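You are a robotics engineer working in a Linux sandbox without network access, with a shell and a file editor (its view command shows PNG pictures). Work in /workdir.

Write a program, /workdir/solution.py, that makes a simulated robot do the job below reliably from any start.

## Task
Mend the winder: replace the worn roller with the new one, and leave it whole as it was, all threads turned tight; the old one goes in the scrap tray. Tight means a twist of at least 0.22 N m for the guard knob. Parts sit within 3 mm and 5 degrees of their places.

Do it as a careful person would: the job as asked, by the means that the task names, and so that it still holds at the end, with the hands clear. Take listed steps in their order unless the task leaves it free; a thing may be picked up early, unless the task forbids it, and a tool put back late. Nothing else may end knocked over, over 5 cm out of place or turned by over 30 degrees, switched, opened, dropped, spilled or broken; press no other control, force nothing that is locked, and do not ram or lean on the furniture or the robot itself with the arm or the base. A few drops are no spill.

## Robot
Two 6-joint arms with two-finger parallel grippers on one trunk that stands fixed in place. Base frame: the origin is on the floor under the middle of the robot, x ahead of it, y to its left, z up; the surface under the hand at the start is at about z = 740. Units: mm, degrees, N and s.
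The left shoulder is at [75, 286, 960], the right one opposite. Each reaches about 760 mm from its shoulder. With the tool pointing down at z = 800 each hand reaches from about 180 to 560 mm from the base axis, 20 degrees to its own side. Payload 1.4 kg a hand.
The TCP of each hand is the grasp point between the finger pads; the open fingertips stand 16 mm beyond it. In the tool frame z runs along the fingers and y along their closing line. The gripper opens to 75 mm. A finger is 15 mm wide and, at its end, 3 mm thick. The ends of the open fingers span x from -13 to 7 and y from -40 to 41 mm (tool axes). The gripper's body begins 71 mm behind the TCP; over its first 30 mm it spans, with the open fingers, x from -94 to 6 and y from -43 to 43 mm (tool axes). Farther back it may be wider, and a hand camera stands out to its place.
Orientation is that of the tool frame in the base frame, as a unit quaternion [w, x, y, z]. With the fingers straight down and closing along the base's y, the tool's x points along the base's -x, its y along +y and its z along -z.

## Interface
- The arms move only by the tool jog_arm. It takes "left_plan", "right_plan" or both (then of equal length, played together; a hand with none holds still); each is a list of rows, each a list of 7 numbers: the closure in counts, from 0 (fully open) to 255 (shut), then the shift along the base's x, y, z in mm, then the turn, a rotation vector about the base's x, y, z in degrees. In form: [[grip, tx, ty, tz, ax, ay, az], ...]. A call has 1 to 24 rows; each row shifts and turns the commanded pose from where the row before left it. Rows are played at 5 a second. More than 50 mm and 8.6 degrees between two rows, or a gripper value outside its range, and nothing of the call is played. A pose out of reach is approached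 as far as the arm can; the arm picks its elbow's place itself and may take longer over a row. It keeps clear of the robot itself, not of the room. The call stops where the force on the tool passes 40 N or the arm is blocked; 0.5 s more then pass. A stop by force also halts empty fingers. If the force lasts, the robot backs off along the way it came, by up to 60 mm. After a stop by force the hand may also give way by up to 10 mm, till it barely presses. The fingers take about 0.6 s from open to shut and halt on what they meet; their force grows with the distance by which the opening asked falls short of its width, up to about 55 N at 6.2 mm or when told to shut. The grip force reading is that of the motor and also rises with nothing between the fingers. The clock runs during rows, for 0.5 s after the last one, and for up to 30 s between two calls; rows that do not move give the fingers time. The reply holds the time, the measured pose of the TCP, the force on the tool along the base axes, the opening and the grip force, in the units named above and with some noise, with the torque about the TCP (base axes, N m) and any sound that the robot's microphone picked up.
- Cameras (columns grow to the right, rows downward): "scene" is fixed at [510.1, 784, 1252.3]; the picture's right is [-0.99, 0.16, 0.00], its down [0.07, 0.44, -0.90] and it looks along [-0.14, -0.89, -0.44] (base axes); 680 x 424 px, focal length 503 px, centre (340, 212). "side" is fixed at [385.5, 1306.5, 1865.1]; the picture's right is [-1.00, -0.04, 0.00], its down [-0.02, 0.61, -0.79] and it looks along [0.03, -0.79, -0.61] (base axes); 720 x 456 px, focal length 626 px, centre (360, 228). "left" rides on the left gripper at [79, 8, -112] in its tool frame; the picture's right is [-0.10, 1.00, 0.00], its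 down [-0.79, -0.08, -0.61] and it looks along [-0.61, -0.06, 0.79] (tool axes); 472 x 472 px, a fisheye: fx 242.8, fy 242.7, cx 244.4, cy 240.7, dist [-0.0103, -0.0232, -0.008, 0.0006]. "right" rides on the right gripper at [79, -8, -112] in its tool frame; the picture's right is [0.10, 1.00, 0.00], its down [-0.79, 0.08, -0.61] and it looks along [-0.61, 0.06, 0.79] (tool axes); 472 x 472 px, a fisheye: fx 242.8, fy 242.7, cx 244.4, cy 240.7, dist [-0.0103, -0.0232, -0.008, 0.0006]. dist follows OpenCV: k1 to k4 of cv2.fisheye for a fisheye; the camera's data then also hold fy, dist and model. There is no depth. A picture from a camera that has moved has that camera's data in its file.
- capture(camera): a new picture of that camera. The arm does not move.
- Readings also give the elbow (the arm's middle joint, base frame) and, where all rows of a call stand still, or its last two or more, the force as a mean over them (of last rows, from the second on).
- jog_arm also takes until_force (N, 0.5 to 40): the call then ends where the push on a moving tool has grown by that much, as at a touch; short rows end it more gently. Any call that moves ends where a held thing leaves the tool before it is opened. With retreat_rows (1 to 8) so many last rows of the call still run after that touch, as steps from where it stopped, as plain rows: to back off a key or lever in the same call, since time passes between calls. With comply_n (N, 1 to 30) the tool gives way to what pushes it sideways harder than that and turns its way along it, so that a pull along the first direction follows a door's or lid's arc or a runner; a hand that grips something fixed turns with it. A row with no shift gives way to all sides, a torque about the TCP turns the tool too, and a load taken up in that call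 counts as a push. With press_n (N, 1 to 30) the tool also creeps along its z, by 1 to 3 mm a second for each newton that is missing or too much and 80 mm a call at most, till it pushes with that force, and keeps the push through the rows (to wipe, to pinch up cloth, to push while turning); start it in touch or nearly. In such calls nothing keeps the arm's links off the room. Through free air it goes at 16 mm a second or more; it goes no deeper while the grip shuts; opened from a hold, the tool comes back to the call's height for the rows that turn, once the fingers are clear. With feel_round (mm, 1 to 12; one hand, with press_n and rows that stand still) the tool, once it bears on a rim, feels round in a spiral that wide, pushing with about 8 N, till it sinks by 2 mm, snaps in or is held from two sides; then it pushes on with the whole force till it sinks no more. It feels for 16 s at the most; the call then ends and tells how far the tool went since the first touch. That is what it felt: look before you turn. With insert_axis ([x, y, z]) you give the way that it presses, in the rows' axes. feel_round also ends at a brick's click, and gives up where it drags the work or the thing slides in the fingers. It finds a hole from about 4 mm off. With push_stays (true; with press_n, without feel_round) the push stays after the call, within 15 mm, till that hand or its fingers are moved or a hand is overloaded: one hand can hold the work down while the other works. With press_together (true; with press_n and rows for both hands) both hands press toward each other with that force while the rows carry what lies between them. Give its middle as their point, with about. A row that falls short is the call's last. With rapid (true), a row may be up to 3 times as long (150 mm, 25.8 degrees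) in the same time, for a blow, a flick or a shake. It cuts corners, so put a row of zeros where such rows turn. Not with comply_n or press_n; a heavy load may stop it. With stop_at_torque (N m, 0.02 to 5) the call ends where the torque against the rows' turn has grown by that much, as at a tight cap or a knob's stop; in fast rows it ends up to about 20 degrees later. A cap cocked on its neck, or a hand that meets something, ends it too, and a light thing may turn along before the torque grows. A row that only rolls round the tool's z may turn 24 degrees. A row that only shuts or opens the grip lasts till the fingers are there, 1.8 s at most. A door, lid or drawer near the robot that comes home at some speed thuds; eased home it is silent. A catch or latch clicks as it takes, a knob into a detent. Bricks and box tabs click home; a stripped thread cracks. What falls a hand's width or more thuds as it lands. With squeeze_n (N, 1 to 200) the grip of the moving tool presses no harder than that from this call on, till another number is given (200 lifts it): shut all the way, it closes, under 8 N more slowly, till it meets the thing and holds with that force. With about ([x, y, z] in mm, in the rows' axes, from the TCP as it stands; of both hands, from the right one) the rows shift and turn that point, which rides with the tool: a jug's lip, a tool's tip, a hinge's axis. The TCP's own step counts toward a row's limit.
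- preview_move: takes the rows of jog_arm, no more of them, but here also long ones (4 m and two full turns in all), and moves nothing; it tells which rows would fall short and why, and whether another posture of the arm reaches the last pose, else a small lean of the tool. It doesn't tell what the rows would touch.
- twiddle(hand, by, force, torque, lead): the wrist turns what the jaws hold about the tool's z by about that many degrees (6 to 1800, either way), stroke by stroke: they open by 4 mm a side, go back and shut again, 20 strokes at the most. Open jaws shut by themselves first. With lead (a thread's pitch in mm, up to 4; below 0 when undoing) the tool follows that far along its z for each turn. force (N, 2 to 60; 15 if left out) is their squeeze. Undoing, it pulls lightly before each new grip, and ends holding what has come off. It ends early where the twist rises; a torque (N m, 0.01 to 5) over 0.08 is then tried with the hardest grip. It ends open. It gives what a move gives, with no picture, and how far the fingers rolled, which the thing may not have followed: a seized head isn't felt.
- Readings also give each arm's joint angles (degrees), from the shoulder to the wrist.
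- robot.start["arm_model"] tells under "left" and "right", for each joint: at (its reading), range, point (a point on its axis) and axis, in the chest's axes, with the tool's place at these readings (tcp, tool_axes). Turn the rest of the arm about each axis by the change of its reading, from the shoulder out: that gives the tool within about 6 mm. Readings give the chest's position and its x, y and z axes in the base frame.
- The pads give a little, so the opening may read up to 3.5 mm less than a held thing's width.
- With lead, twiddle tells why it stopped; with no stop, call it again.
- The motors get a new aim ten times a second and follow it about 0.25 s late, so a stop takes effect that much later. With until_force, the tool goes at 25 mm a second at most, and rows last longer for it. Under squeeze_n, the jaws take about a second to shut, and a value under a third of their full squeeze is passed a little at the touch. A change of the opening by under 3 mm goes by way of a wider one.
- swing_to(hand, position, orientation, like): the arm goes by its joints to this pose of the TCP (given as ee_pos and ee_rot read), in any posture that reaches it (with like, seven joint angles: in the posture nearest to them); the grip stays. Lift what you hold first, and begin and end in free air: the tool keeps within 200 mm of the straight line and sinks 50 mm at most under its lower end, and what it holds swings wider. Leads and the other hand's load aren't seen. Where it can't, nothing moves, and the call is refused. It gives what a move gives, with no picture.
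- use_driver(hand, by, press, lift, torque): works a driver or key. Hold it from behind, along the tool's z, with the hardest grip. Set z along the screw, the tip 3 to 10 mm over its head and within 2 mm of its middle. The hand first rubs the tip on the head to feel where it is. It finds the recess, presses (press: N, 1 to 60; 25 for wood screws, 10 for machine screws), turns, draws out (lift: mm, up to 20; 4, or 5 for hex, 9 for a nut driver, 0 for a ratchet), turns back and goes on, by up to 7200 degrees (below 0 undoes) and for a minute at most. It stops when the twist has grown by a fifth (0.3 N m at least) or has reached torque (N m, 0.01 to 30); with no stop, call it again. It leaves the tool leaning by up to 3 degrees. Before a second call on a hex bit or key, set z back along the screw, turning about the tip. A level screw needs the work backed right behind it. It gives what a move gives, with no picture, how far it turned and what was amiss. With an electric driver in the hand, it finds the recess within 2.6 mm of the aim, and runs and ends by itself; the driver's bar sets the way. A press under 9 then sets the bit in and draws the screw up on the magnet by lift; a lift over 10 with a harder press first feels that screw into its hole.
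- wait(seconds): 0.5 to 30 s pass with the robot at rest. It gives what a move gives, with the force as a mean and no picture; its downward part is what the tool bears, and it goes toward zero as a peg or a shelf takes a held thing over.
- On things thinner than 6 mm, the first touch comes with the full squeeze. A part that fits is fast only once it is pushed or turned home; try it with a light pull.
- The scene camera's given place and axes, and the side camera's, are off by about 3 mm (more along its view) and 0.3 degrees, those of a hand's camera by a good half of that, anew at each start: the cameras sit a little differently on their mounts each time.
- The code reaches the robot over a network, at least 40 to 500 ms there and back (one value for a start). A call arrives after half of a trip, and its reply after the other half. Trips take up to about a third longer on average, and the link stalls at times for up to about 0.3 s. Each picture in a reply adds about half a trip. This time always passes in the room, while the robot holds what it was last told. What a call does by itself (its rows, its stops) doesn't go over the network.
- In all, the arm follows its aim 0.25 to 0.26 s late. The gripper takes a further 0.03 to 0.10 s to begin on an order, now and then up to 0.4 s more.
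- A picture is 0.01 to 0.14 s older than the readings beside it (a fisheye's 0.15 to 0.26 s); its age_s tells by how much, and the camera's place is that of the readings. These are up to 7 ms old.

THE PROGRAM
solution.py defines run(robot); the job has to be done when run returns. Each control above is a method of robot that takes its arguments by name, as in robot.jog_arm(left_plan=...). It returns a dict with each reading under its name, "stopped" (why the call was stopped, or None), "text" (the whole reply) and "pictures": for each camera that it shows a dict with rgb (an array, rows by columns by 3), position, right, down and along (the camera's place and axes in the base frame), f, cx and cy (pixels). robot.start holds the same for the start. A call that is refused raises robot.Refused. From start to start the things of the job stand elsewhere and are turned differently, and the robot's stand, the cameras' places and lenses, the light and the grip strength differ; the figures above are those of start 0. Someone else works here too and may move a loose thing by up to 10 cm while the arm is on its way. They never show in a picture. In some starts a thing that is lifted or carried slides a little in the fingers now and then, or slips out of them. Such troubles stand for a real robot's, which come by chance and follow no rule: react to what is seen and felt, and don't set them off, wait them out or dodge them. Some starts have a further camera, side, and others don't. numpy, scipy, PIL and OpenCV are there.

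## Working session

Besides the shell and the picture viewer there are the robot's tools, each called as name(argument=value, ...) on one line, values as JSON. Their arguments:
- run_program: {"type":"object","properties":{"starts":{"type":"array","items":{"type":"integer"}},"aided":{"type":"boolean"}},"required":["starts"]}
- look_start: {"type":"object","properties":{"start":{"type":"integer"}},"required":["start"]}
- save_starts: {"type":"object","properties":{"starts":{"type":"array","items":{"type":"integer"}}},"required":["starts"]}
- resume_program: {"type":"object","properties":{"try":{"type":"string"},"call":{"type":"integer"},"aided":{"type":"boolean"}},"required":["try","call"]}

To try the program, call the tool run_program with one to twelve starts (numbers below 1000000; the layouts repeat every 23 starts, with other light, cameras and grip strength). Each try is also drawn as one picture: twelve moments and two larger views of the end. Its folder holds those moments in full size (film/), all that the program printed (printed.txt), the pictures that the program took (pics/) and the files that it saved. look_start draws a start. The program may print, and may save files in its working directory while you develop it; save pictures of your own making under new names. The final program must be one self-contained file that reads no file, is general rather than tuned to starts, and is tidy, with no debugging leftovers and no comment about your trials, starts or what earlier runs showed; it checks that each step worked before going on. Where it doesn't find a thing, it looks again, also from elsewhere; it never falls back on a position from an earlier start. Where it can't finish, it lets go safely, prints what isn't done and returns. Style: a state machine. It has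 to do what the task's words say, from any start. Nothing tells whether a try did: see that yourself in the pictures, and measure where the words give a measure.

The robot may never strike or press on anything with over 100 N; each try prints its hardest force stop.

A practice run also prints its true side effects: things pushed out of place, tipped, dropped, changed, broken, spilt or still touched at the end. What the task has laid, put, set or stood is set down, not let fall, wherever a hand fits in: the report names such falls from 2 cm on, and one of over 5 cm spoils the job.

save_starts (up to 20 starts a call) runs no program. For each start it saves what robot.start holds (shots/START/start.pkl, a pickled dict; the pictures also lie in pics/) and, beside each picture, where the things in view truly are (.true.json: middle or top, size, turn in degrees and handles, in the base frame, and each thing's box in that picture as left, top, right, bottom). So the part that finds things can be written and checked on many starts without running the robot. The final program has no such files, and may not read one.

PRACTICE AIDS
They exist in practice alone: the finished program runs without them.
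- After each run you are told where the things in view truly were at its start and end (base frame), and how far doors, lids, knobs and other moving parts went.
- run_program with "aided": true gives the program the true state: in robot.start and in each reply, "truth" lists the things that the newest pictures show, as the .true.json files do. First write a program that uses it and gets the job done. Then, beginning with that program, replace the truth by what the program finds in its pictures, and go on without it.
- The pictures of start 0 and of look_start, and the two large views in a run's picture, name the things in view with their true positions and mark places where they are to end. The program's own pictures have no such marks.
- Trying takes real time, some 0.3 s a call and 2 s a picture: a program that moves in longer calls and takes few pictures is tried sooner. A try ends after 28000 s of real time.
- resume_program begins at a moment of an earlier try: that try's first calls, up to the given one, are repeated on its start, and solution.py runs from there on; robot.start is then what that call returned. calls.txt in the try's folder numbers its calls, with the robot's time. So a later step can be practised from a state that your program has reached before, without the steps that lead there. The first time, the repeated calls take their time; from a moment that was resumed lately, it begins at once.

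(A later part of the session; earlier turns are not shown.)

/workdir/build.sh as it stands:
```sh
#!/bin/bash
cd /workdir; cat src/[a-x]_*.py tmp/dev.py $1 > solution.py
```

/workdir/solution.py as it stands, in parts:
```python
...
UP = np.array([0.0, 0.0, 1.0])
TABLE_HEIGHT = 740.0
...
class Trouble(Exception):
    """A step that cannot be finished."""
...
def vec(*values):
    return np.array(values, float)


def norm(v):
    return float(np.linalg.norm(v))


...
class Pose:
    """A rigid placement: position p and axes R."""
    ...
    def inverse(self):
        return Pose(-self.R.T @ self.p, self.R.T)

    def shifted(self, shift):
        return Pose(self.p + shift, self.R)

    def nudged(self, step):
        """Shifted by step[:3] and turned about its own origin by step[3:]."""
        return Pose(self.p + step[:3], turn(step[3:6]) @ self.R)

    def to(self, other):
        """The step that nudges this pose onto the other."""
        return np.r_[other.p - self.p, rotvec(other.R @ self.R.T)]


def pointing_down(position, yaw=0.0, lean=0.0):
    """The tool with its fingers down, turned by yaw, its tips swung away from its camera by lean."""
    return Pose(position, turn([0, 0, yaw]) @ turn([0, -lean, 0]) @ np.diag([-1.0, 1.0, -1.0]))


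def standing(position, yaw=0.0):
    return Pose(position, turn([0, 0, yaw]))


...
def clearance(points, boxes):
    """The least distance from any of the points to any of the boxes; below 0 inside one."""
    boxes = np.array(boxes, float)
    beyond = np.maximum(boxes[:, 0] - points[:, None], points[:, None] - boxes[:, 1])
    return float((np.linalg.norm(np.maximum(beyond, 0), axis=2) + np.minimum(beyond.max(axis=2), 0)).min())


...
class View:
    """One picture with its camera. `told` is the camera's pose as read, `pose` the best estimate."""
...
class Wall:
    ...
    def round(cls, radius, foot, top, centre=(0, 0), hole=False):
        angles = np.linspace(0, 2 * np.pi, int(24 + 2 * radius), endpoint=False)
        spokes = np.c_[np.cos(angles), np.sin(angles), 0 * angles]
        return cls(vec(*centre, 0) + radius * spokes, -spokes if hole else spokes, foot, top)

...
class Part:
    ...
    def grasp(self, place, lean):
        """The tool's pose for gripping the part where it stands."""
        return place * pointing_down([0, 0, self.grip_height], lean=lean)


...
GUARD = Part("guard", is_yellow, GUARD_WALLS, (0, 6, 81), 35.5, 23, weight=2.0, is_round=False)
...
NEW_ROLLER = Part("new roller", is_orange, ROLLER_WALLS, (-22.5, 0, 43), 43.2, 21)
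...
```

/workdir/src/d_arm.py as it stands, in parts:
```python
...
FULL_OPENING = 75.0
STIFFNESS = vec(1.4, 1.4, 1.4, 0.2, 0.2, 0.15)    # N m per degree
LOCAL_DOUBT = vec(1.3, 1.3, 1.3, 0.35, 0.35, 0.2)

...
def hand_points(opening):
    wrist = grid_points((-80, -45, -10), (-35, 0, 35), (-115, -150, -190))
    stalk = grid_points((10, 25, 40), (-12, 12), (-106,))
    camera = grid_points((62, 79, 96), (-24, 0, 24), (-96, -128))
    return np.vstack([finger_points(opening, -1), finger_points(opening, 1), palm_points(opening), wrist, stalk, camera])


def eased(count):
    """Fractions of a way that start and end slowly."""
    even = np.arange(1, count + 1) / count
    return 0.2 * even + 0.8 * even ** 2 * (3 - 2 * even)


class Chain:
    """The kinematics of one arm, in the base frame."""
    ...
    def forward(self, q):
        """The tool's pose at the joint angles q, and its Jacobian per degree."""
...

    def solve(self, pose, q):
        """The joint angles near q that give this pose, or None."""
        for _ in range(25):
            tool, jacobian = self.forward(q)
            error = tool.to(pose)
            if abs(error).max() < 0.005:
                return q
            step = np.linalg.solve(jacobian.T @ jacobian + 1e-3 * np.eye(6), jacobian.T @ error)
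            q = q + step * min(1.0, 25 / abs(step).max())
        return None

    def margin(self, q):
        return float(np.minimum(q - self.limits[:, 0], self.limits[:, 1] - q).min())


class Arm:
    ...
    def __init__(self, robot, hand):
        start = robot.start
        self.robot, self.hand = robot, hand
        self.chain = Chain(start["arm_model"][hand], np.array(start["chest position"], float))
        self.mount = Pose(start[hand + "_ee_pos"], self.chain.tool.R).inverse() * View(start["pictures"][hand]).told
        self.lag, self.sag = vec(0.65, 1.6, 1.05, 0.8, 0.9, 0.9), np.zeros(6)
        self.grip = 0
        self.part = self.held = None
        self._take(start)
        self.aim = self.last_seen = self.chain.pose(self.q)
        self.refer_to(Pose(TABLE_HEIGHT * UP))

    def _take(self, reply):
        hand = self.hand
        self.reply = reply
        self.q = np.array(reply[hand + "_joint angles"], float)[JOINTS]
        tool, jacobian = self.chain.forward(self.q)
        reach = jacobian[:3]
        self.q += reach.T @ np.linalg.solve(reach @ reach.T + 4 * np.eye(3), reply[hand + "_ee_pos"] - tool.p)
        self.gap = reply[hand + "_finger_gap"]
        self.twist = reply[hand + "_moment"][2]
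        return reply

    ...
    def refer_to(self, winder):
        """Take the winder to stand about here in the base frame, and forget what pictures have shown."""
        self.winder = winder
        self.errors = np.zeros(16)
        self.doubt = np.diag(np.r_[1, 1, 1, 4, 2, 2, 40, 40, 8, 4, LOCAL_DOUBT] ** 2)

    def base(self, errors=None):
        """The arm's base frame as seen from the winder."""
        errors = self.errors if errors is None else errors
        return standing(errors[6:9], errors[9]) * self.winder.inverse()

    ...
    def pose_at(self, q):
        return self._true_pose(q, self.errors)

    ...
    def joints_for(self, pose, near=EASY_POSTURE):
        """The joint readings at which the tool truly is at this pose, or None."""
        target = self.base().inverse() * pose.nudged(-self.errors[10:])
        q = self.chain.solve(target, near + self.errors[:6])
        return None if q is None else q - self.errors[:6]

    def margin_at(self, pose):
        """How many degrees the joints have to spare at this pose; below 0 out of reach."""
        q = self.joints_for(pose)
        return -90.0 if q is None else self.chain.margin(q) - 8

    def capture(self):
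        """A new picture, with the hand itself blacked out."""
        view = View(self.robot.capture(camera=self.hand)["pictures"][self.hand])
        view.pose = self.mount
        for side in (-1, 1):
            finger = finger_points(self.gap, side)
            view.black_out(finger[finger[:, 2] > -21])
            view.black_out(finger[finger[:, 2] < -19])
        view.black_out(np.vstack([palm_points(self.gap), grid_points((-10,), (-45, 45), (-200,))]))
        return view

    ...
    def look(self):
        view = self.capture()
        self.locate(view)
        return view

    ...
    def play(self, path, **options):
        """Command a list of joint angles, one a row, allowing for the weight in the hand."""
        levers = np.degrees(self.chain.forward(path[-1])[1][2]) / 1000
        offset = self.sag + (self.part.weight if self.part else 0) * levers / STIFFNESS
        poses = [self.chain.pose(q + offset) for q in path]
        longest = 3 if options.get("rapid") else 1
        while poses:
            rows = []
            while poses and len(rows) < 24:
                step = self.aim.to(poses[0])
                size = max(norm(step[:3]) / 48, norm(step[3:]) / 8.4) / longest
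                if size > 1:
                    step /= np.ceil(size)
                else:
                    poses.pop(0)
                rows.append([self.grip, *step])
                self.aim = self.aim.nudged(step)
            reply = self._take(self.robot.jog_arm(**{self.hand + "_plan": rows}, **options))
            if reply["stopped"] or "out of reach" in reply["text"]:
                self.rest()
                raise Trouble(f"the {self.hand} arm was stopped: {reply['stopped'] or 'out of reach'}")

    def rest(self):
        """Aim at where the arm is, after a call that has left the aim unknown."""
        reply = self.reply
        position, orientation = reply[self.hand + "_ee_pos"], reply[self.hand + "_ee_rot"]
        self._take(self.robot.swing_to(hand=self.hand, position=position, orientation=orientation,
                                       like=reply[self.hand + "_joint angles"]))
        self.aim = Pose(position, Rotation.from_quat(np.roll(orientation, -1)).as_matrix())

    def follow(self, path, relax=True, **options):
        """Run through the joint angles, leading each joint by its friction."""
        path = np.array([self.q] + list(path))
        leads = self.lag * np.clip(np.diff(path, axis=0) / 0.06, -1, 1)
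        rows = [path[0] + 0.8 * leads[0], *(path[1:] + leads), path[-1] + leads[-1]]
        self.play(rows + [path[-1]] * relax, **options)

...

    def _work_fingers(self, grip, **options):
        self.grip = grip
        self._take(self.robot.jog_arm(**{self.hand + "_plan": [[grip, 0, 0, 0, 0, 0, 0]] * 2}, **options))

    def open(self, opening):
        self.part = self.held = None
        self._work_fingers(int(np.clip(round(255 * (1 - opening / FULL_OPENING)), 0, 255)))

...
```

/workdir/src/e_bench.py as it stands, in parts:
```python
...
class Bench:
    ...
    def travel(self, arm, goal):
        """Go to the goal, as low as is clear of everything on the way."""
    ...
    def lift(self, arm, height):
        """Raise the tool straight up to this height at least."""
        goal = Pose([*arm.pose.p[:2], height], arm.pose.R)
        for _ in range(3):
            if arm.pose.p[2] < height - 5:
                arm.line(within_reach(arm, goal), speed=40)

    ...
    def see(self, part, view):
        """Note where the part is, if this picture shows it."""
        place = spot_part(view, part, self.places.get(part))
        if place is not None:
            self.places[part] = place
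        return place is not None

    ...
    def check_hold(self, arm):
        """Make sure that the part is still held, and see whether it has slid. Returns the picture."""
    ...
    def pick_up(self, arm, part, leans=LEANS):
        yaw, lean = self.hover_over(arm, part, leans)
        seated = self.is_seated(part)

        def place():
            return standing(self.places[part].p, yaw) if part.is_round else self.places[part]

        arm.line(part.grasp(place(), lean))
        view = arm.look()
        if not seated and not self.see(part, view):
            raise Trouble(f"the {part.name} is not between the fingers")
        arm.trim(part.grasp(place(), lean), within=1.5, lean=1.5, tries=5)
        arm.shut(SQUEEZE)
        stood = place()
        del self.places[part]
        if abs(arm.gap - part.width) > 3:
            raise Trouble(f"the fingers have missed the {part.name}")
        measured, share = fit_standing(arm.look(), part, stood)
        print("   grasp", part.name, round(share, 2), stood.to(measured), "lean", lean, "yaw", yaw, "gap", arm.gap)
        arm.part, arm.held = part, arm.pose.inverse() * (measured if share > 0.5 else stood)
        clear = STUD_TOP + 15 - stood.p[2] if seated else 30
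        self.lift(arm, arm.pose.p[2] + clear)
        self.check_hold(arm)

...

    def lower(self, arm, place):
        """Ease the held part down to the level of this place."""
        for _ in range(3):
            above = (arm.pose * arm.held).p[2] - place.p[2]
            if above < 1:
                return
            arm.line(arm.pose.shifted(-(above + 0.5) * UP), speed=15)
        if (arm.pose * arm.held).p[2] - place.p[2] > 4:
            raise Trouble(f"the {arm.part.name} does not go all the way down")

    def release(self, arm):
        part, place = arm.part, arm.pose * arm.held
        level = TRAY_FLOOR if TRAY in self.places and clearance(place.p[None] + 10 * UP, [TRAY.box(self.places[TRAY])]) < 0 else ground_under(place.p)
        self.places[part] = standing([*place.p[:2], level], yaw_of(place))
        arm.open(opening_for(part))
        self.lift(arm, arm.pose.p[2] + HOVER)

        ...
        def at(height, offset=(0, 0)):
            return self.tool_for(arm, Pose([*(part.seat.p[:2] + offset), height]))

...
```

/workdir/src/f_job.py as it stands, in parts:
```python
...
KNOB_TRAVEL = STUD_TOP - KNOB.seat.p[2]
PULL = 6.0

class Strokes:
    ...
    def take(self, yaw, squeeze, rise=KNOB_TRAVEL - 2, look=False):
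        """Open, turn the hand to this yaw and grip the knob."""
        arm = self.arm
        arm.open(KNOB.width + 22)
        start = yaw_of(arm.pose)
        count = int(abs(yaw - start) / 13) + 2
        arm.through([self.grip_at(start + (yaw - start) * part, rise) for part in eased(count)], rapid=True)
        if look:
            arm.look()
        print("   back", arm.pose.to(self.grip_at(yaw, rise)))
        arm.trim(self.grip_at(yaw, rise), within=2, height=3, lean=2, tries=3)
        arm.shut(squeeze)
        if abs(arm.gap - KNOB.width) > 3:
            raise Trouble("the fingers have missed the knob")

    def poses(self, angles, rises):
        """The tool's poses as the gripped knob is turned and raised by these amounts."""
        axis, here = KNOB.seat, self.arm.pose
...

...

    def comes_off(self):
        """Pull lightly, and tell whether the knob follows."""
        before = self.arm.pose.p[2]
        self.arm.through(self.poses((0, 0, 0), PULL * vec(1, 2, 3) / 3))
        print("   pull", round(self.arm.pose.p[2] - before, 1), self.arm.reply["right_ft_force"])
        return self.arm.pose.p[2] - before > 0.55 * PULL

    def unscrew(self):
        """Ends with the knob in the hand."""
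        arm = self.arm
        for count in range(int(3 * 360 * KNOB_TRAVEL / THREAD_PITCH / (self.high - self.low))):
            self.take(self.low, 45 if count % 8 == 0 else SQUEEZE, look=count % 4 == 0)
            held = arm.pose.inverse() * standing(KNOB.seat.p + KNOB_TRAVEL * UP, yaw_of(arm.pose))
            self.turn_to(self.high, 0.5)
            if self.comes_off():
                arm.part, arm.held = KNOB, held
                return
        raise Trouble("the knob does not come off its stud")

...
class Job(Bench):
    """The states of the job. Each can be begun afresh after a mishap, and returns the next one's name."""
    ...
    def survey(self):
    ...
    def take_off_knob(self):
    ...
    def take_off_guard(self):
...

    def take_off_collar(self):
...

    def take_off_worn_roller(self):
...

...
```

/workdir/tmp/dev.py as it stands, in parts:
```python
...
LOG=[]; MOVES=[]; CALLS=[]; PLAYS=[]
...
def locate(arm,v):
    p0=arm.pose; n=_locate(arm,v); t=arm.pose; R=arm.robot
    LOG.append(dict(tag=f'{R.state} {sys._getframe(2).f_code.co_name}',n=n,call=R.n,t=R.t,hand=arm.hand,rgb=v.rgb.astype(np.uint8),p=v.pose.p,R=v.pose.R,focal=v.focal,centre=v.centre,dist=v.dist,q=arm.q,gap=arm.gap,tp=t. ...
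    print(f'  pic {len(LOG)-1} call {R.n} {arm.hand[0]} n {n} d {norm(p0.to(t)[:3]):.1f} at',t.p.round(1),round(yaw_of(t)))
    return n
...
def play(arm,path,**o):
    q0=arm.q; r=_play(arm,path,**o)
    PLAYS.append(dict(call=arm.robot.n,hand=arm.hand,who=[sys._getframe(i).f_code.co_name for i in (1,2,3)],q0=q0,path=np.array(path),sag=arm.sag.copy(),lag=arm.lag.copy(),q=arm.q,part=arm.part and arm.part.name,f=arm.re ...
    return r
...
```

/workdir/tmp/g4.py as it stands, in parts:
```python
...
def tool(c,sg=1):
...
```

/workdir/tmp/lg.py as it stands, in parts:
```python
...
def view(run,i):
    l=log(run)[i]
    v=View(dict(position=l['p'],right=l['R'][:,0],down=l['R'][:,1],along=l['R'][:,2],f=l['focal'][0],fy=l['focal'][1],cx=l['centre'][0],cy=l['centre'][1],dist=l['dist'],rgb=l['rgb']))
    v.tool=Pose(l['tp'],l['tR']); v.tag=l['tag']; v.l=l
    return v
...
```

```bash
cd /workdir && cp -r src old/src_018 && python - <<'EOF'
def sub(p,a,b):
    s=open(p).read(); assert s.count(a)==1,(p,a,s.count(a)); open(p,'w').write(s.replace(a,b))
def between(p,a,b,new):
    s=open(p).read(); i=s.index(a); j=s.index(b,i) if b else len(s); open(p,'w').write(s[:i]+new+s[j:])
A='src/d_arm.py'
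sub(A,'''STIFFNESS = vec(1.4, 1.4, 1.4, 0.2, 0.2, 0.15)    # N m per degree
''','''SHOULDER = np.eye(6)[1]
STAND_BOX = vec((-500, -600, -900), (168, 600, -105))    # from the chest
STIFFNESS = vec(1.4, 1.4, 1.4, 0.4, 0.4, 0.15)           # N m per degree
LAG = vec(0.58, 0.25, 0.6, 1.0, 0.9, 0.9)                # degrees by which friction holds a joint back,
LAG_PER_LEVER = vec(0, 3.9, 2.0, 0, 0, 0)                # and how that grows per metre of lever
''')
sub(A,'''    def solve(self''','''    def levers(self, q):
        """How far the tool rises with each joint, in metres per radian."""
        return np.degrees(self.forward(q)[1][2]) / 1000

    def solve(self''')
between(A,"        self.chain = Chain(start","    def _take",'''        chest = np.array(start["chest position"], float)
        self.chain, self.stand = Chain(start["arm_model"][hand], chest), STAND_BOX + chest
        self.mount = Pose(start[hand + "_ee_pos"], self.chain.tool.R).inverse() * View(start["pictures"][hand]).told
        self.lag, self.sag = LAG, np.zeros(6)
        self.grip = 0
        self.part = self.held = None
        self._take(start)
        self.rest()
        self.last_seen = self.aim
        self.refer_to(Pose(TABLE_HEIGHT * UP))

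''')
between(A,"    def margin_at","    def capture",'''    def margin_at(self, pose):
        """How many degrees the arm has to spare at this pose, to its limits and its stand; below 0 out of reach."""
        q = self.joints_for(pose)
        if q is None:
            return -90.0
        return min(self.chain.margin(q) - 8, clearance(self.chain.pose(q).at(OPEN_HAND), [self.stand]) / 2 - 5)

''')
sub(A,'''def eased(count):''','''OPEN_HAND = hand_points(60)


def eased(count):''')
sub(A,'''        levers = np.degrees(self.chain.forward(path[-1])[1][2]) / 1000
        offset = self.sag + (self.part.weight if self.part else 0) * levers / STIFFNESS
''','''        offset = self.sag + (self.part.weight if self.part else 0) * self.chain.levers(path[-1]) / STIFFNESS
''')
between(A,"    def follow(","    def _work_fingers",'''    def lag_at(self, q):
        return self.lag + LAG_PER_LEVER * abs(self.chain.levers(q))

    def follow(self, path, relax=True, free=False, **options):
        """Run through the joint angles, leading each joint by its friction.

        After a move through `free` air, learn from how far short the joints have stopped.
        """
        path = np.array([self.q] + list(path))
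        steps = np.diff(path, axis=0)
        ways = np.clip(steps / np.clip(0.1 * abs(steps).max(axis=0), 0.03, 0.1), -1, 1)
        leads = ways * [self.lag_at(q) for q in path[1:]]
        rows = [path[0] + 0.8 * leads[0], *(path[1:] + leads), path[-1] + leads[-1]]
        self.play(rows + [path[-1]] * relax, **options)
        if free:
            self._learn(path[-1], np.trunc(ways[-1]) * (ways[-1] * (path[-1] - path[0]) > 0.5))

    def _learn(self, wanted, ways):
        miss = np.clip(wanted - self.q, -0.6, 0.6) * abs(ways)
        self.lag = np.clip(self.lag + 0.2 * miss * ways, LAG - 0.5, LAG + 0.5)
        self.sag = np.clip(self.sag + 0.15 * miss, -1, 1)

    def through(self, poses, **options):
        path = [self.q]
        for pose in poses:
            path.append(self.joints_for(pose, path[-1]))
            if path[-1] is None or self.chain.margin(path[-1]) < 3:
                raise Trouble(f"the {self.hand} arm cannot reach {poses[-1].p.round()}")
        self.follow(path[1:], **options)

    def line(self, pose, speed=60.0, **options):
        """Go straight to the pose."""
        start = self.pose
        step = start.to(pose)
        count = int(np.ceil(1.4 * max(norm(step[:3]) * 5 / speed, norm(step[3:]) / 7.5))) + 1
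        self.through([start.nudged(step * part) for part in eased(count)], **options)

    def swing(self, q):
        """Go through free air to these joint angles."""
        before, step = self.q, self.pose.to(self.pose_at(q))
        count = int(np.ceil(1.4 * max(norm(step[:3]) / 30, abs(q - before).max() / 7.5))) + 1
        self.follow([before + (q - before) * part for part in eased(count)], free=True)

    def effects(self):
        """How the tool shifts and turns per degree of each joint."""
        jacobian, axes = self.chain.forward(self.q)[1], self.base().R
        return np.vstack([axes @ jacobian[:3], axes @ jacobian[3:]])

    def arc(self):
        """The tool's shift per millimetre of rise if only the shoulder moves."""
        shift = self.effects()[:3] @ SHOULDER
        return shift / shift[2]

    def dip(self, height):
        """Sink to this height by the shoulder alone, so that no other joint's friction leads the tool astray."""
        self._nudge(SHOULDER * min(0, height - self.pose.p[2]) / (self.effects()[2] @ SHOULDER))

    def trim(self, pose, above=0.0, within=0.7, height=2.5, lean=1.2, tries=10):
        """Close in, with as few joints as will do, on the place `above` a pose from which a dip leads to it."""
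        onto_arc = np.eye(6)
        onto_arc[:2, 2] = -self.arc()[:2]
        weight = onto_arc / vec(within, within, height, lean, lean, lean)[:, None]
        pose = pose.shifted(above * self.arc())
        for _ in range(tries):
            error = weight @ self.pose.to(pose)
            if max(norm(error[:2]), abs(error[2]), norm(error[3:])) < 1:
                return
            effects, scatter = weight @ self.effects(), 0.2 * self.lag_at(self.q)
            best = (np.inf, None)
            for choice in range(1, 64):
                used = np.array([choice >> j & 1 for j in range(6)], bool)
                step = np.zeros(6)
                step[used] = np.linalg.lstsq(effects[:, used], error, rcond=None)[0]
                cost = np.sum((error - effects @ step) ** 2) + np.sum((effects * scatter * used) ** 2)
                if cost < best[0]:
                    best = (cost, step)
            goal = self.q + best[1]
            self._nudge(best[1])
            self._learn(goal, np.sign(best[1]))

    def _nudge(self, step):
        start, lead = self.q, self.lag_at(self.q) * np.sign(step)
        self.play([start + 0.7 * lead, *(start + lead + part * step for part in (0.33, 0.67, 1, 1)), start + step])

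''')
B='src/e_bench.py'
sub(B,'''        arm.line(part.grasp(place(), lean))
''','''        arm.line(part.grasp(place(), lean).shifted(6 * arm.arc()), free=True)
''')
sub(B,'''        if not seated and not self.see(part, view):
            raise Trouble(f"the {part.name} is not between the fingers")
        arm.trim(part.grasp(place(), lean), within=1.5, lean=1.5, tries=5)
''','''        if not seated and not self.see(part, view):
            raise Trouble(f"the {part.name} is not between the fingers")
        arm.trim(part.grasp(place(), lean), above=6, within=2, height=3.5, lean=1.5, tries=5)
        arm.dip(part.grasp(place(), lean).p[2])
''')
between(B,"    def lower(","    def release",'''    def lower(self, arm, place):
        """Ease the held part down till it rests on something, which is to be at about this place's level."""
        for _ in range(3):
            goal = arm.pose.shifted(-(max(0, (arm.pose * arm.held).p[2] - place.p[2]) + 7) * UP)
            arm.line(goal, speed=15)
            if arm.pose.p[2] > goal.p[2] + 3.5:
                break
        arm.play([arm.q])
        print("   lowered", _, (arm.pose * arm.held).p - place.p)
        if (arm.pose * arm.held).p[2] - place.p[2] > 14:
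            raise Trouble(f"the {arm.part.name} does not go all the way down")

''')
F='src/f_job.py'
between(F,"    def comes_off","    def unscrew",'''    def comes_off(self):
        """Pull lightly, and tell whether the knob follows."""
        before = self.arm.pose.p[2]
        for needed in (1.2, PULL):
            self.arm.through(self.poses((0, 0, 0), PULL * vec(1, 2, 3) / 3))
            print("   pull", round(self.arm.pose.p[2] - before, 1), self.arm.reply["right_ft_force"])
            if self.arm.pose.p[2] - before < needed:
                return False
        return True

''')
sub(F,"PULL = 6.0","PULL = 8.0")
sub(F,"for part in eased(count)], rapid=True)\n        if look:","for part in eased(count)], rapid=True)\n        if look:")
EOF
sed -i "s/rgb=v.rgb.astype(np.uint8),/rgb=v.rgb.astype(np.uint8),gain=v.gain,/" tmp/dev.py
sed -i "s/v.tool=Pose(l\['tp'\],l\['tR'\]);/v.gain=l.get('gain',v.gain); v.tool=Pose(l['tp'],l['tR']);/" tmp/lg.py
sed -i "s/lag=arm.lag.copy(),q=arm.q/lag=arm.lag_at(path[-1]),q=arm.q/" tmp/dev.py
cat > tmp/e7.py <<'EOF'
def MAIN(R):
    job=Job(R); arm=job.right
    job.survey()
    T=lambda name:[t for t in R.truth if t['name']==name]
    tray=[t for l in LOG for t in l['truth'] if t['name']=='scrap tray'][0]
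    o=np.r_[np.array(tray.get('centre',tray.get('top')))[:2]-(0,290),740]
    k=int(abs(R.start['right_ee_pos'][0]*10))%3
    roller=job.places[NEW_ROLLER].p
    def drop(arm,wish,name,spots,tilts):
        part=arm.part
        others=[p.p[:2] for q,p in job.places.items()]
        spot=max(spots,key=lambda s:min(100,min(norm(np.array(s)-p) for p in others)))
        job.travel(arm,pointing_down([*spot,55],45,tilts[k]))
        job.check_hold(arm); arm.open(74); R.wait(seconds=1.5)
        R.state='drop '+name
        job.travel(arm,pointing_down([spot[0]-20,spot[1],170],20,10)); arm.look()
        t=sorted(T(name),key=lambda t:t['centre'][2])
        if not t: print('LOST',name); return
        c=np.array(t[0]['centre'])-o; print('DROP',name,'from',spot,'to',c,'tilt',t[0]['tilt'],'dist',round(norm(c[:2]-spot)))
        if c[2]<0: return
        job.places[part]=Pose([*c[:2],0])
        for z,yaw,lean in ((110,70,0),(75,20,10)):
            try: job.travel(arm,pointing_down([*c[:2],z],yaw,lean)); arm.look()
            except Trouble as e: print(e)
    job.lay_aside=lambda arm,wish: drop(arm,wish,'guard knob',[(-30,-270),(-30,-380),(-100,-230)],(0,5,30))
    job.take_off_knob()
    job.lay_aside=lambda arm,wish: (job.travel(arm,pointing_down([-115,-20 if roller[1]<-120 or roller[0]>0 else -150,70],0,5)),arm.open(55),job.lift(arm,100),job.places.update({GUARD:standing([*arm.pose.p[:2],0])}),setattr(R,'state','drop roller guard'),arm.look())
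    job.take_off_guard()
    job.set_down=lambda arm,place: drop(arm,0,'spacer collar',[(-90,-300),(20,-340),(-70,-420),(-110,-180)],(0,35,40))
    job.take_off_collar()
    job.lay_aside=lambda arm,wish: drop(arm,0,'worn roller',[(-90,-300),(20,-340),(-70,-420),(-110,-180),(-110,90)],(0,15,45))
    job.take_off_worn_roller()
EOF
./build.sh tmp/e7.py; python -c "import ast;ast.parse(open('/workdir/solution.py').read())"
```

```text
(no output)
```

run_program(starts=[0,5,7,9,10,12,13,15,18,19], aided=true)

```text
start 0: the program ran to its end; ended at 9 s after 8 calls; force stops 0; side effects: none; picture: runs/022_start0/film.png
truly, at the start (base frame, mm): roller middle [389.0, -334.0, 752.0], turned -133.0 degrees; idler wheel middle [458.0, -50.0, 795.0], turned -90.0 degrees; roller guard middle [435.0, -72.0, 833.0], turned -90.0 degrees; guard knob middle [435.0, -105.0, 838.0], turned -90.0 degrees; worn roller middle [413.0, -50.0, 795.0], turned -90.0 degrees; scrap tray top [435.0, 240.0, 744.0], turned 0.0 degrees; scrap tray middle [435.0, 240.0, 754.0], turned 0.0 degrees
truly, at the end (base frame, mm): roller middle [389.0, -334.0, 752.0], turned -133.0 degrees; idler wheel middle [458.0, -50.0, 795.0], turned -90.0 degrees; spacer collar middle [413.0, -50.0, 814.0], turned -90.0 degrees; roller guard middle [435.0, -72.0, 833.0], turned -90.0 degrees; guard knob middle [435.0, -105.0, 838.0], turned -90.0 degrees; worn roller middle [413.0, -50.0, 795.0], turned -90.0 degrees; scrap tray top [435.0, 240.0, 744.0], turned 0.0 degrees; scrap tray middle [435.0, 240.0, 754.0], turned 0.0 degrees
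STATE survey call 2 t 1.6 lag [0.58 0.25 0.6  1.   0.9  0.9 ] sag [0. 0. 0. 0. 0. 0.]
  pic 0 call 3 l n 185 d 24.5 at [-174.5  112.3  261.6] -1
  pic 1 call 5 l n 189 d 0.7 at [-90.1 299.4 175.4] 0
  pic 2 call 7 r n 164 d 13.5 at [-141.7 -105.9  254.7] -2
  pic 3 call 8 r n 162 d 0.2 at [-141.5 -105.9  254.7] -2
STATE take_off_knob call 8 t 8.4 lag [0.58 0.25 0.6  1.   0.9  0.9 ] sag [0. 0. 0. 0. 0. 0.]
TRACE File "solution.py", line 1377, in run | File "solution.py", line 1409, in MAIN | File "solution.py", line 1361, in g | AttributeError: Can't get local object 'MAIN.<locals>.<lambda>'
END call 8 t 8.4

start 5: the program ran to its end; ended at 11 s after 8 calls; force stops 0; side effects: none; picture: runs/022_start5/film.png
truly, at the start (base frame, mm): roller middle [451.0, -410.0, 752.0], turned 144.0 degrees; idler wheel middle [508.0, -100.0, 795.0], turned -90.0 degrees; roller guard middle [485.0, -122.0, 833.0], turned -90.0 degrees; guard knob middle [485.0, -155.0, 838.0], turned -90.0 degrees; worn roller middle [463.0, -100.0, 795.0], turned -90.0 degrees; scrap tray top [485.0, 190.0, 744.0], turned 0.0 degrees; scrap tray middle [485.0, 190.0, 754.0], turned 0.0 degrees
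truly, at the end (base frame, mm): roller middle [451.0, -410.0, 752.0], turned 144.0 degrees; idler wheel middle [508.0, -100.0, 795.0], turned -90.0 degrees; roller guard middle [485.0, -122.0, 833.0], turned -90.0 degrees; guard knob middle [485.0, -155.0, 838.0], turned -90.0 degrees; worn roller middle [463.0, -100.0, 795.0], turned -90.0 degrees; scrap tray top [485.0, 190.0, 744.0], turned 0.0 degrees; scrap tray middle [485.0, 190.0, 754.0], turned 0.0 degrees
STATE survey call 2 t 1.8 lag [0.58 0.25 0.6  1.   0.9  0.9 ] sag [0. 0. 0. 0. 0. 0.]
  pic 0 call 3 l n 174 d 4.5 at [-203.8  163.9  252.9] 7
  pic 1 call 5 l n 199 d 29.4 at [-80.9 276.2 182.1] 1
  pic 2 call 7 r n 202 d 20.0 at [-184.3 -152.5  256.8] 1
  pic 3 call 8 r n 204 d 1.0 at [-184.6 -153.1  256.1] 1
STATE take_off_knob call 8 t 10.1 lag [0.58 0.25 0.6  1.   0.9  0.9 ] sag [0. 0. 0. 0. 0. 0.]
TRACE File "solution.py", line 1377, in run | File "solution.py", line 1409, in MAIN | File "solution.py", line 1361, in g | AttributeError: Can't get local object 'MAIN.<locals>.<lambda>'
END call 8 t 10.1

start 7: the program ran to its end; ended at 11 s after 8 calls; force stops 0; side effects: none; picture: runs/022_start7/film.png
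truly, at the start (base frame, mm): roller middle [453.0, -425.0, 752.0], turned -31.0 degrees; idler wheel middle [508.0, -150.0, 795.0], turned -90.0 degrees; roller guard middle [485.0, -172.0, 833.0], turned -90.0 degrees; guard knob middle [485.0, -205.0, 838.0], turned -90.0 degrees; worn roller middle [463.0, -150.0, 795.0], turned -90.0 degrees; scrap tray top [485.0, 140.0, 744.0], turned 0.0 degrees; scrap tray middle [485.0, 140.0, 754.0], turned 0.0 degrees
truly, at the end (base frame, mm): roller middle [453.0, -425.0, 752.0], turned -31.0 degrees; idler wheel middle [508.0, -150.0, 795.0], turned -90.0 degrees; spacer collar middle [463.0, -150.0, 814.0], turned -90.0 degrees; roller guard middle [485.0, -172.0, 833.0], turned -90.0 degrees; guard knob middle [485.0, -205.0, 838.0], turned -90.0 degrees; worn roller middle [463.0, -150.0, 795.0], turned -90.0 degrees; scrap tray top [485.0, 140.0, 744.0], turned 0.0 degrees; scrap tray middle [485.0, 140.0, 754.0], turned 0.0 degrees
STATE survey call 2 t 1.9 lag [0.58 0.25 0.6  1.   0.9  0.9 ] sag [0. 0. 0. 0. 0. 0.]
  pic 0 call 3 l n 167 d 5.7 at [-212.7  179.2  258.7] -3
  pic 1 call 5 l n 148 d 8.2 at [-96.  307.6 172. ] 0
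  pic 2 call 7 r n 204 d 27.0 at [-150.2 -155.6  257.9] 0
  pic 3 call 8 r n 202 d 1.2 at [-150.5 -156.5  257.1] 0
STATE take_off_knob call 8 t 10.3 lag [0.58 0.25 0.6  1.   0.9  0.9 ] sag [0. 0. 0. 0. 0. 0.]
TRACE File "solution.py", line 1377, in run | File "solution.py", line 1409, in MAIN | File "solution.py", line 1361, in g | AttributeError: Can't get local object 'MAIN.<locals>.<lambda>'
END call 8 t 10.3

start 9: the program ran to its end; ended at 11 s after 8 calls; force stops 0; side effects: none; picture: runs/022_start9/film.png
truly, at the start (base frame, mm): roller middle [431.0, -280.0, 752.0], turned 74.0 degrees; idler wheel middle [457.0, 0.0, 795.0], turned -90.0 degrees; spacer collar middle [413.0, 0.0, 814.0], turned -90.0 degrees; spacer collar middle [458.0, 0.0, 814.0], turned -90.0 degrees; roller guard middle [435.0, -22.0, 833.0], turned -90.0 degrees; guard knob middle [435.0, -55.0, 838.0], turned -90.0 degrees; worn roller middle [413.0, 0.0, 795.0], turned -90.0 degrees; scrap tray top [435.0, 290.0, 744.0], turned 0.0 degrees; scrap tray middle [435.0, 290.0, 754.0], turned 0.0 degrees
truly, at the end (base frame, mm): roller middle [431.0, -280.0, 752.0], turned 74.0 degrees; idler wheel middle [457.0, 0.0, 795.0], turned -90.0 degrees; spacer collar middle [413.0, 0.0, 814.0], turned -90.0 degrees; spacer collar middle [458.0, 0.0, 814.0], turned -90.0 degrees; roller guard middle [435.0, -22.0, 833.0], turned -90.0 degrees; guard knob middle [435.0, -55.0, 838.0], turned -90.0 degrees; worn roller middle [413.0, 0.0, 795.0], turned -90.0 degrees; scrap tray top [435.0, 290.0, 744.0], turned 0.0 degrees; scrap tray middle [435.0, 290.0, 754.0], turned 0.0 degrees
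STATE survey call 2 t 1.8 lag [0.58 0.25 0.6  1.   0.9  0.9 ] sag [0. 0. 0. 0. 0. 0.]
  pic 0 call 3 l n 159 d 6.7 at [-169.    91.7  254.7] -3
  pic 1 call 5 l n 91 d 14.5 at [-104.3  292.8  176.7] 1
  pic 2 call 7 r n 196 d 3.4 at [-133.4 -136.6  258.3] 1
  pic 3 call 8 r n 194 d 0.3 at [-133.2 -136.7  258.3] 1
STATE take_off_knob call 8 t 9.5 lag [0.58 0.25 0.6  1.   0.9  0.9 ] sag [0. 0. 0. 0. 0. 0.]
TRACE File "solution.py", line 1377, in run | File "solution.py", line 1409, in MAIN | File "solution.py", line 1361, in g | AttributeError: Can't get local object 'MAIN.<locals>.<lambda>'
END call 8 t 9.5

start 10: the program ran to its end; ended at 9 s after 8 calls; force stops 0; side effects: none; picture: runs/022_start10/film.png
truly, at the start (base frame, mm): roller middle [481.0, -257.0, 752.0], turned -101.0 degrees; idler wheel middle [457.0, 0.0, 795.0], turned -90.0 degrees; spacer collar middle [413.0, 0.0, 814.0], turned -90.0 degrees; roller guard middle [435.0, -22.0, 833.0], turned -90.0 degrees; guard knob middle [435.0, -55.0, 838.0], turned -90.0 degrees; worn roller middle [413.0, 0.0, 795.0], turned -90.0 degrees; scrap tray top [435.0, 290.0, 744.0], turned 0.0 degrees; scrap tray middle [435.0, 290.0, 754.0], turned 0.0 degrees; leaflet middle [672.0, -40.0, 873.0], turned -80.0 degrees
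truly, at the end (base frame, mm): roller middle [481.0, -257.0, 752.0], turned -101.0 degrees; idler wheel middle [457.0, 0.0, 795.0], turned -90.0 degrees; spacer collar middle [413.0, 0.0, 814.0], turned -90.0 degrees; roller guard middle [435.0, -22.0, 833.0], turned -90.0 degrees; guard knob middle [435.0, -55.0, 838.0], turned -90.0 degrees; worn roller middle [413.0, 0.0, 795.0], turned -90.0 degrees; scrap tray top [435.0, 290.0, 744.0], turned 0.0 degrees; scrap tray middle [435.0, 290.0, 754.0], turned 0.0 degrees; leaflet middle [672.0, -40.0, 873.0], turned -80.0 degrees
STATE survey call 2 t 1.7 lag [0.58 0.25 0.6  1.   0.9  0.9 ] sag [0. 0. 0. 0. 0. 0.]
  pic 0 call 3 l n 154 d 17.0 at [-126.8  137.2  267.1] -4
  pic 1 call 5 l n 180 d 22.6 at [-113.7  296.1  179.3] 2
  pic 2 call 7 r n 179 d 41.7 at [-134.9 -124.8  261.8] 3
  pic 3 call 8 r n 180 d 1.0 at [-135.1 -125.5  261.2] 3
STATE take_off_knob call 8 t 8.1 lag [0.58 0.25 0.6  1.   0.9  0.9 ] sag [0. 0. 0. 0. 0. 0.]
TRACE File "solution.py", line 1377, in run | File "solution.py", line 1409, in MAIN | File "solution.py", line 1361, in g | AttributeError: Can't get local object 'MAIN.<locals>.<lambda>'
END call 8 t 8.1

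start 12: the program ran to its end; ended at 13 s after 10 calls; force stops 0; side effects: none; picture: runs/022_start12/film.png
truly, at the start (base frame, mm): roller middle [579.0, -334.0, 752.0], turned 159.0 degrees; idler wheel middle [508.0, -50.0, 795.0], turned -90.0 degrees; roller guard middle [485.0, -72.0, 833.0], turned -90.0 degrees; guard knob middle [485.0, -105.0, 838.0], turned -90.0 degrees; worn roller middle [463.0, -50.0, 795.0], turned -90.0 degrees; scrap tray top [485.0, 240.0, 744.0], turned 0.0 degrees; scrap tray middle [485.0, 240.0, 754.0], turned 0.0 degrees
truly, at the end (base frame, mm): roller middle [579.0, -334.0, 752.0], turned 159.0 degrees; idler wheel middle [508.0, -50.0, 795.0], turned -90.0 degrees; spacer collar middle [463.0, -50.0, 814.0], turned -90.0 degrees; roller guard middle [485.0, -72.0, 833.0], turned -90.0 degrees; guard knob middle [485.0, -105.0, 838.0], turned -90.0 degrees; worn roller middle [463.0, -50.0, 795.0], turned -90.0 degrees; scrap tray top [485.0, 240.0, 744.0], turned 0.0 degrees; scrap tray middle [485.0, 240.0, 754.0], turned 0.0 degrees; leaflet middle [747.0, -25.0, 873.0], turned -86.0 degrees
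STATE survey call 2 t 1.7 lag [0.58 0.25 0.6  1.   0.9  0.9 ] sag [0. 0. 0. 0. 0. 0.]
  pic 0 call 3 l n 122 d 22.4 at [-242.5  163.2  265.5] -2
  pic 1 call 5 l n 88 d 14.6 at [-89.  291.4 180.9] 1
  pic 2 call 7 r n 158 d 29.0 at [-195.2 -100.1  258.1] -3
  pic 3 call 8 r n 156 d 1.9 at [-195.4 -101.7  257. ] -3
  pic 4 call 10 r n 171 d 3.7 at [-115.   -60.4  168.6] 0
STATE take_off_knob call 10 t 12.9 lag [0.58 0.23 0.72 0.96 0.89 0.9 ] sag [ 0.   -0.02 -0.09  0.03 -0.01  0.  ]
TRACE File "solution.py", line 1377, in run | File "solution.py", line 1409, in MAIN | File "solution.py", line 1361, in g | AttributeError: Can't get local object 'MAIN.<locals>.<lambda>'
END call 10 t 12.9

start 13: the program ran to its end; ended at 18 s after 10 calls; force stops 0; side effects: none; picture: runs/022_start13/film.png
truly, at the start (base frame, mm): roller middle [497.0, -311.0, 752.0], turned 12.0 degrees; idler wheel middle [458.0, 0.0, 795.0], turned -90.0 degrees; roller guard middle [435.0, -22.0, 833.0], turned -90.0 degrees; guard knob middle [435.0, -55.0, 838.0], turned -90.0 degrees; worn roller middle [413.0, 0.0, 795.0], turned -90.0 degrees; scrap tray top [435.0, 290.0, 744.0], turned 0.0 degrees; scrap tray middle [435.0, 290.0, 754.0], turned 0.0 degrees
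truly, at the end (base frame, mm): roller middle [497.0, -311.0, 752.0], turned 12.0 degrees; idler wheel middle [458.0, 0.0, 795.0], turned -90.0 degrees; spacer collar middle [413.0, 0.0, 814.0], turned -90.0 degrees; roller guard middle [435.0, -22.0, 833.0], turned -90.0 degrees; guard knob middle [435.0, -55.0, 838.0], turned -90.0 degrees; worn roller middle [413.0, 0.0, 795.0], turned -90.0 degrees; scrap tray top [435.0, 290.0, 744.0], turned 0.0 degrees; scrap tray middle [435.0, 290.0, 754.0], turned 0.0 degrees; leaflet middle [727.0, 73.0, 873.0], turned -102.0 degrees
STATE survey call 2 t 2.0 lag [0.58 0.25 0.6  1.   0.9  0.9 ] sag [0. 0. 0. 0. 0. 0.]
  pic 0 call 3 l n 161 d 11.1 at [-180.3   88.2  261.5] -4
  pic 1 call 5 l n 111 d 7.9 at [-100.5  301.4  172.5] 0
  pic 2 call 7 r n 183 d 23.2 at [-176.2 -466.4  259.5] -2
  pic 3 call 8 r n 184 d 0.8 at [-176.3 -466.3  260.3] -2
  pic 4 call 10 r n 172 d 8.6 at [-114.9  -59.1  164.7] 0
STATE take_off_knob call 10 t 16.9 lag [0.56 0.16 0.6  0.96 0.89 0.92] sag [-0.01 -0.07  0.    0.03 -0.01  0.01]
TRACE File "solution.py", line 1377, in run | File "solution.py", line 1409, in MAIN | File "solution.py", line 1361, in g | AttributeError: Can't get local object 'MAIN.<locals>.<lambda>'
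END call 10 t 16.9

start 15: the program ran to its end; ended at 11 s after 8 calls; force stops 0; side effects: none; picture: runs/022_start15/film.png
truly, at the start (base frame, mm): roller middle [404.0, -462.0, 752.0], turned 161.0 degrees; idler wheel middle [508.0, -100.0, 795.0], turned -90.0 degrees; spacer collar middle [463.0, -100.0, 814.0], turned -90.0 degrees; spacer collar middle [508.0, -100.0, 814.0], turned -90.0 degrees; roller guard middle [485.0, -122.0, 833.0], turned -90.0 degrees; guard knob middle [485.0, -155.0, 838.0], turned -90.0 degrees; worn roller middle [463.0, -100.0, 795.0], turned -90.0 degrees; scrap tray top [485.0, 190.0, 744.0], turned 0.0 degrees; scrap tray middle [485.0, 190.0, 754.0], turned 0.0 degrees
truly, at the end (base frame, mm): roller middle [404.0, -462.0, 752.0], turned 161.0 degrees; idler wheel middle [508.0, -100.0, 795.0], turned -90.0 degrees; spacer collar middle [463.0, -100.0, 814.0], turned -90.0 degrees; spacer collar middle [508.0, -100.0, 814.0], turned -90.0 degrees; roller guard middle [485.0, -122.0, 833.0], turned -90.0 degrees; guard knob middle [485.0, -155.0, 838.0], turned -90.0 degrees; worn roller middle [463.0, -100.0, 795.0], turned -90.0 degrees; scrap tray top [485.0, 190.0, 744.0], turned 0.0 degrees; scrap tray middle [485.0, 190.0, 754.0], turned 0.0 degrees
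STATE survey call 2 t 1.7 lag [0.58 0.25 0.6  1.   0.9  0.9 ] sag [0. 0. 0. 0. 0. 0.]
  pic 0 call 3 l n 172 d 46.9 at [-218.8  126.9  261.7] 0
  pic 1 call 5 l n 185 d 5.5 at [-92.4 297.  170.1] 1
  pic 2 call 7 r n 201 d 12.6 at [-165.9 -130.2  252.7] 0
  pic 3 call 8 r n 200 d 0.3 at [-165.9 -129.9  252.8] 0
STATE take_off_knob call 8 t 9.9 lag [0.58 0.25 0.6  1.   0.9  0.9 ] sag [0. 0. 0. 0. 0. 0.]
TRACE File "solution.py", line 1377, in run | File "solution.py", line 1409, in MAIN | File "solution.py", line 1361, in g | AttributeError: Can't get local object 'MAIN.<locals>.<lambda>'
END call 8 t 9.9

start 18: the program ran to its end; ended at 10 s after 8 calls; force stops 0; side effects: none; picture: runs/022_start18/film.png
truly, at the start (base frame, mm): roller middle [397.0, -432.0, 752.0], turned 142.0 degrees; idler wheel middle [508.0, -150.0, 795.0], turned -90.0 degrees; roller guard middle [485.0, -172.0, 833.0], turned -90.0 degrees; guard knob middle [485.0, -205.0, 838.0], turned -90.0 degrees; worn roller middle [463.0, -150.0, 795.0], turned -90.0 degrees; scrap tray top [485.0, 140.0, 744.0], turned 0.0 degrees; scrap tray middle [485.0, 140.0, 754.0], turned 0.0 degrees
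truly, at the end (base frame, mm): roller middle [397.0, -432.0, 752.0], turned 142.0 degrees; idler wheel middle [508.0, -150.0, 795.0], turned -90.0 degrees; spacer collar middle [463.0, -150.0, 814.0], turned -90.0 degrees; roller guard middle [485.0, -172.0, 833.0], turned -90.0 degrees; guard knob middle [485.0, -205.0, 838.0], turned -90.0 degrees; worn roller middle [463.0, -150.0, 795.0], turned -90.0 degrees; scrap tray top [485.0, 140.0, 744.0], turned 0.0 degrees; scrap tray middle [485.0, 140.0, 754.0], turned 0.0 degrees
STATE survey call 2 t 1.6 lag [0.58 0.25 0.6  1.   0.9  0.9 ] sag [0. 0. 0. 0. 0. 0.]
  pic 0 call 3 l n 157 d 29.8 at [-221.5  165.9  266.4] 2
  pic 1 call 5 l n 194 d 11.7 at [-84.  306.5 164.4] 0
  pic 2 call 7 r n 145 d 10.9 at [-179.3  -98.4  259.6] 0
  pic 3 call 8 r n 143 d 1.2 at [-179.   -97.4  260.2] 0
STATE take_off_knob call 8 t 9.4 lag [0.58 0.25 0.6  1.   0.9  0.9 ] sag [0. 0. 0. 0. 0. 0.]
TRACE File "solution.py", line 1377, in run | File "solution.py", line 1409, in MAIN | File "solution.py", line 1361, in g | AttributeError: Can't get local object 'MAIN.<locals>.<lambda>'
END call 8 t 9.4

start 19: the program ran to its end; ended at 10 s after 8 calls; force stops 0; side effects: none; picture: runs/022_start19/film.png
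truly, at the start (base frame, mm): roller middle [409.0, -379.0, 752.0], turned 76.0 degrees; idler wheel middle [508.0, -100.0, 795.0], turned -90.0 degrees; roller guard middle [485.0, -122.0, 833.0], turned -90.0 degrees; guard knob middle [485.0, -155.0, 838.0], turned -90.0 degrees; worn roller middle [463.0, -100.0, 795.0], turned -90.0 degrees; scrap tray top [485.0, 190.0, 744.0], turned 0.0 degrees; scrap tray middle [485.0, 190.0, 754.0], turned 0.0 degrees
truly, at the end (base frame, mm): roller middle [409.0, -379.0, 752.0], turned 76.0 degrees; idler wheel middle [508.0, -100.0, 795.0], turned -90.0 degrees; spacer collar middle [463.0, -100.0, 814.0], turned -90.0 degrees; roller guard middle [485.0, -122.0, 833.0], turned -90.0 degrees; guard knob middle [485.0, -155.0, 838.0], turned -90.0 degrees; worn roller middle [463.0, -100.0, 795.0], turned -90.0 degrees; scrap tray top [485.0, 190.0, 744.0], turned 0.0 degrees; scrap tray middle [485.0, 190.0, 754.0], turned 0.0 degrees
STATE survey call 2 t 1.7 lag [0.58 0.25 0.6  1.   0.9  0.9 ] sag [0. 0. 0. 0. 0. 0.]
  pic 0 call 3 l n 164 d 26.3 at [-219.3  145.   259.8] 1
  pic 1 call 5 l n 132 d 9.0 at [-83.1 297.  172.8] 0
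  pic 2 call 7 r n 168 d 47.1 at [-159.7 -109.6  262.1] -1
  pic 3 call 8 r n 166 d 2.4 at [-160.2 -111.5  260.7] -1
STATE take_off_knob call 8 t 9.5 lag [0.58 0.25 0.6  1.   0.9  0.9 ] sag [0. 0. 0. 0. 0. 0.]
TRACE File "solution.py", line 1377, in run | File "solution.py", line 1409, in MAIN | File "solution.py", line 1361, in g | AttributeError: Can't get local object 'MAIN.<locals>.<lambda>'
END call 8 t 9.5
```

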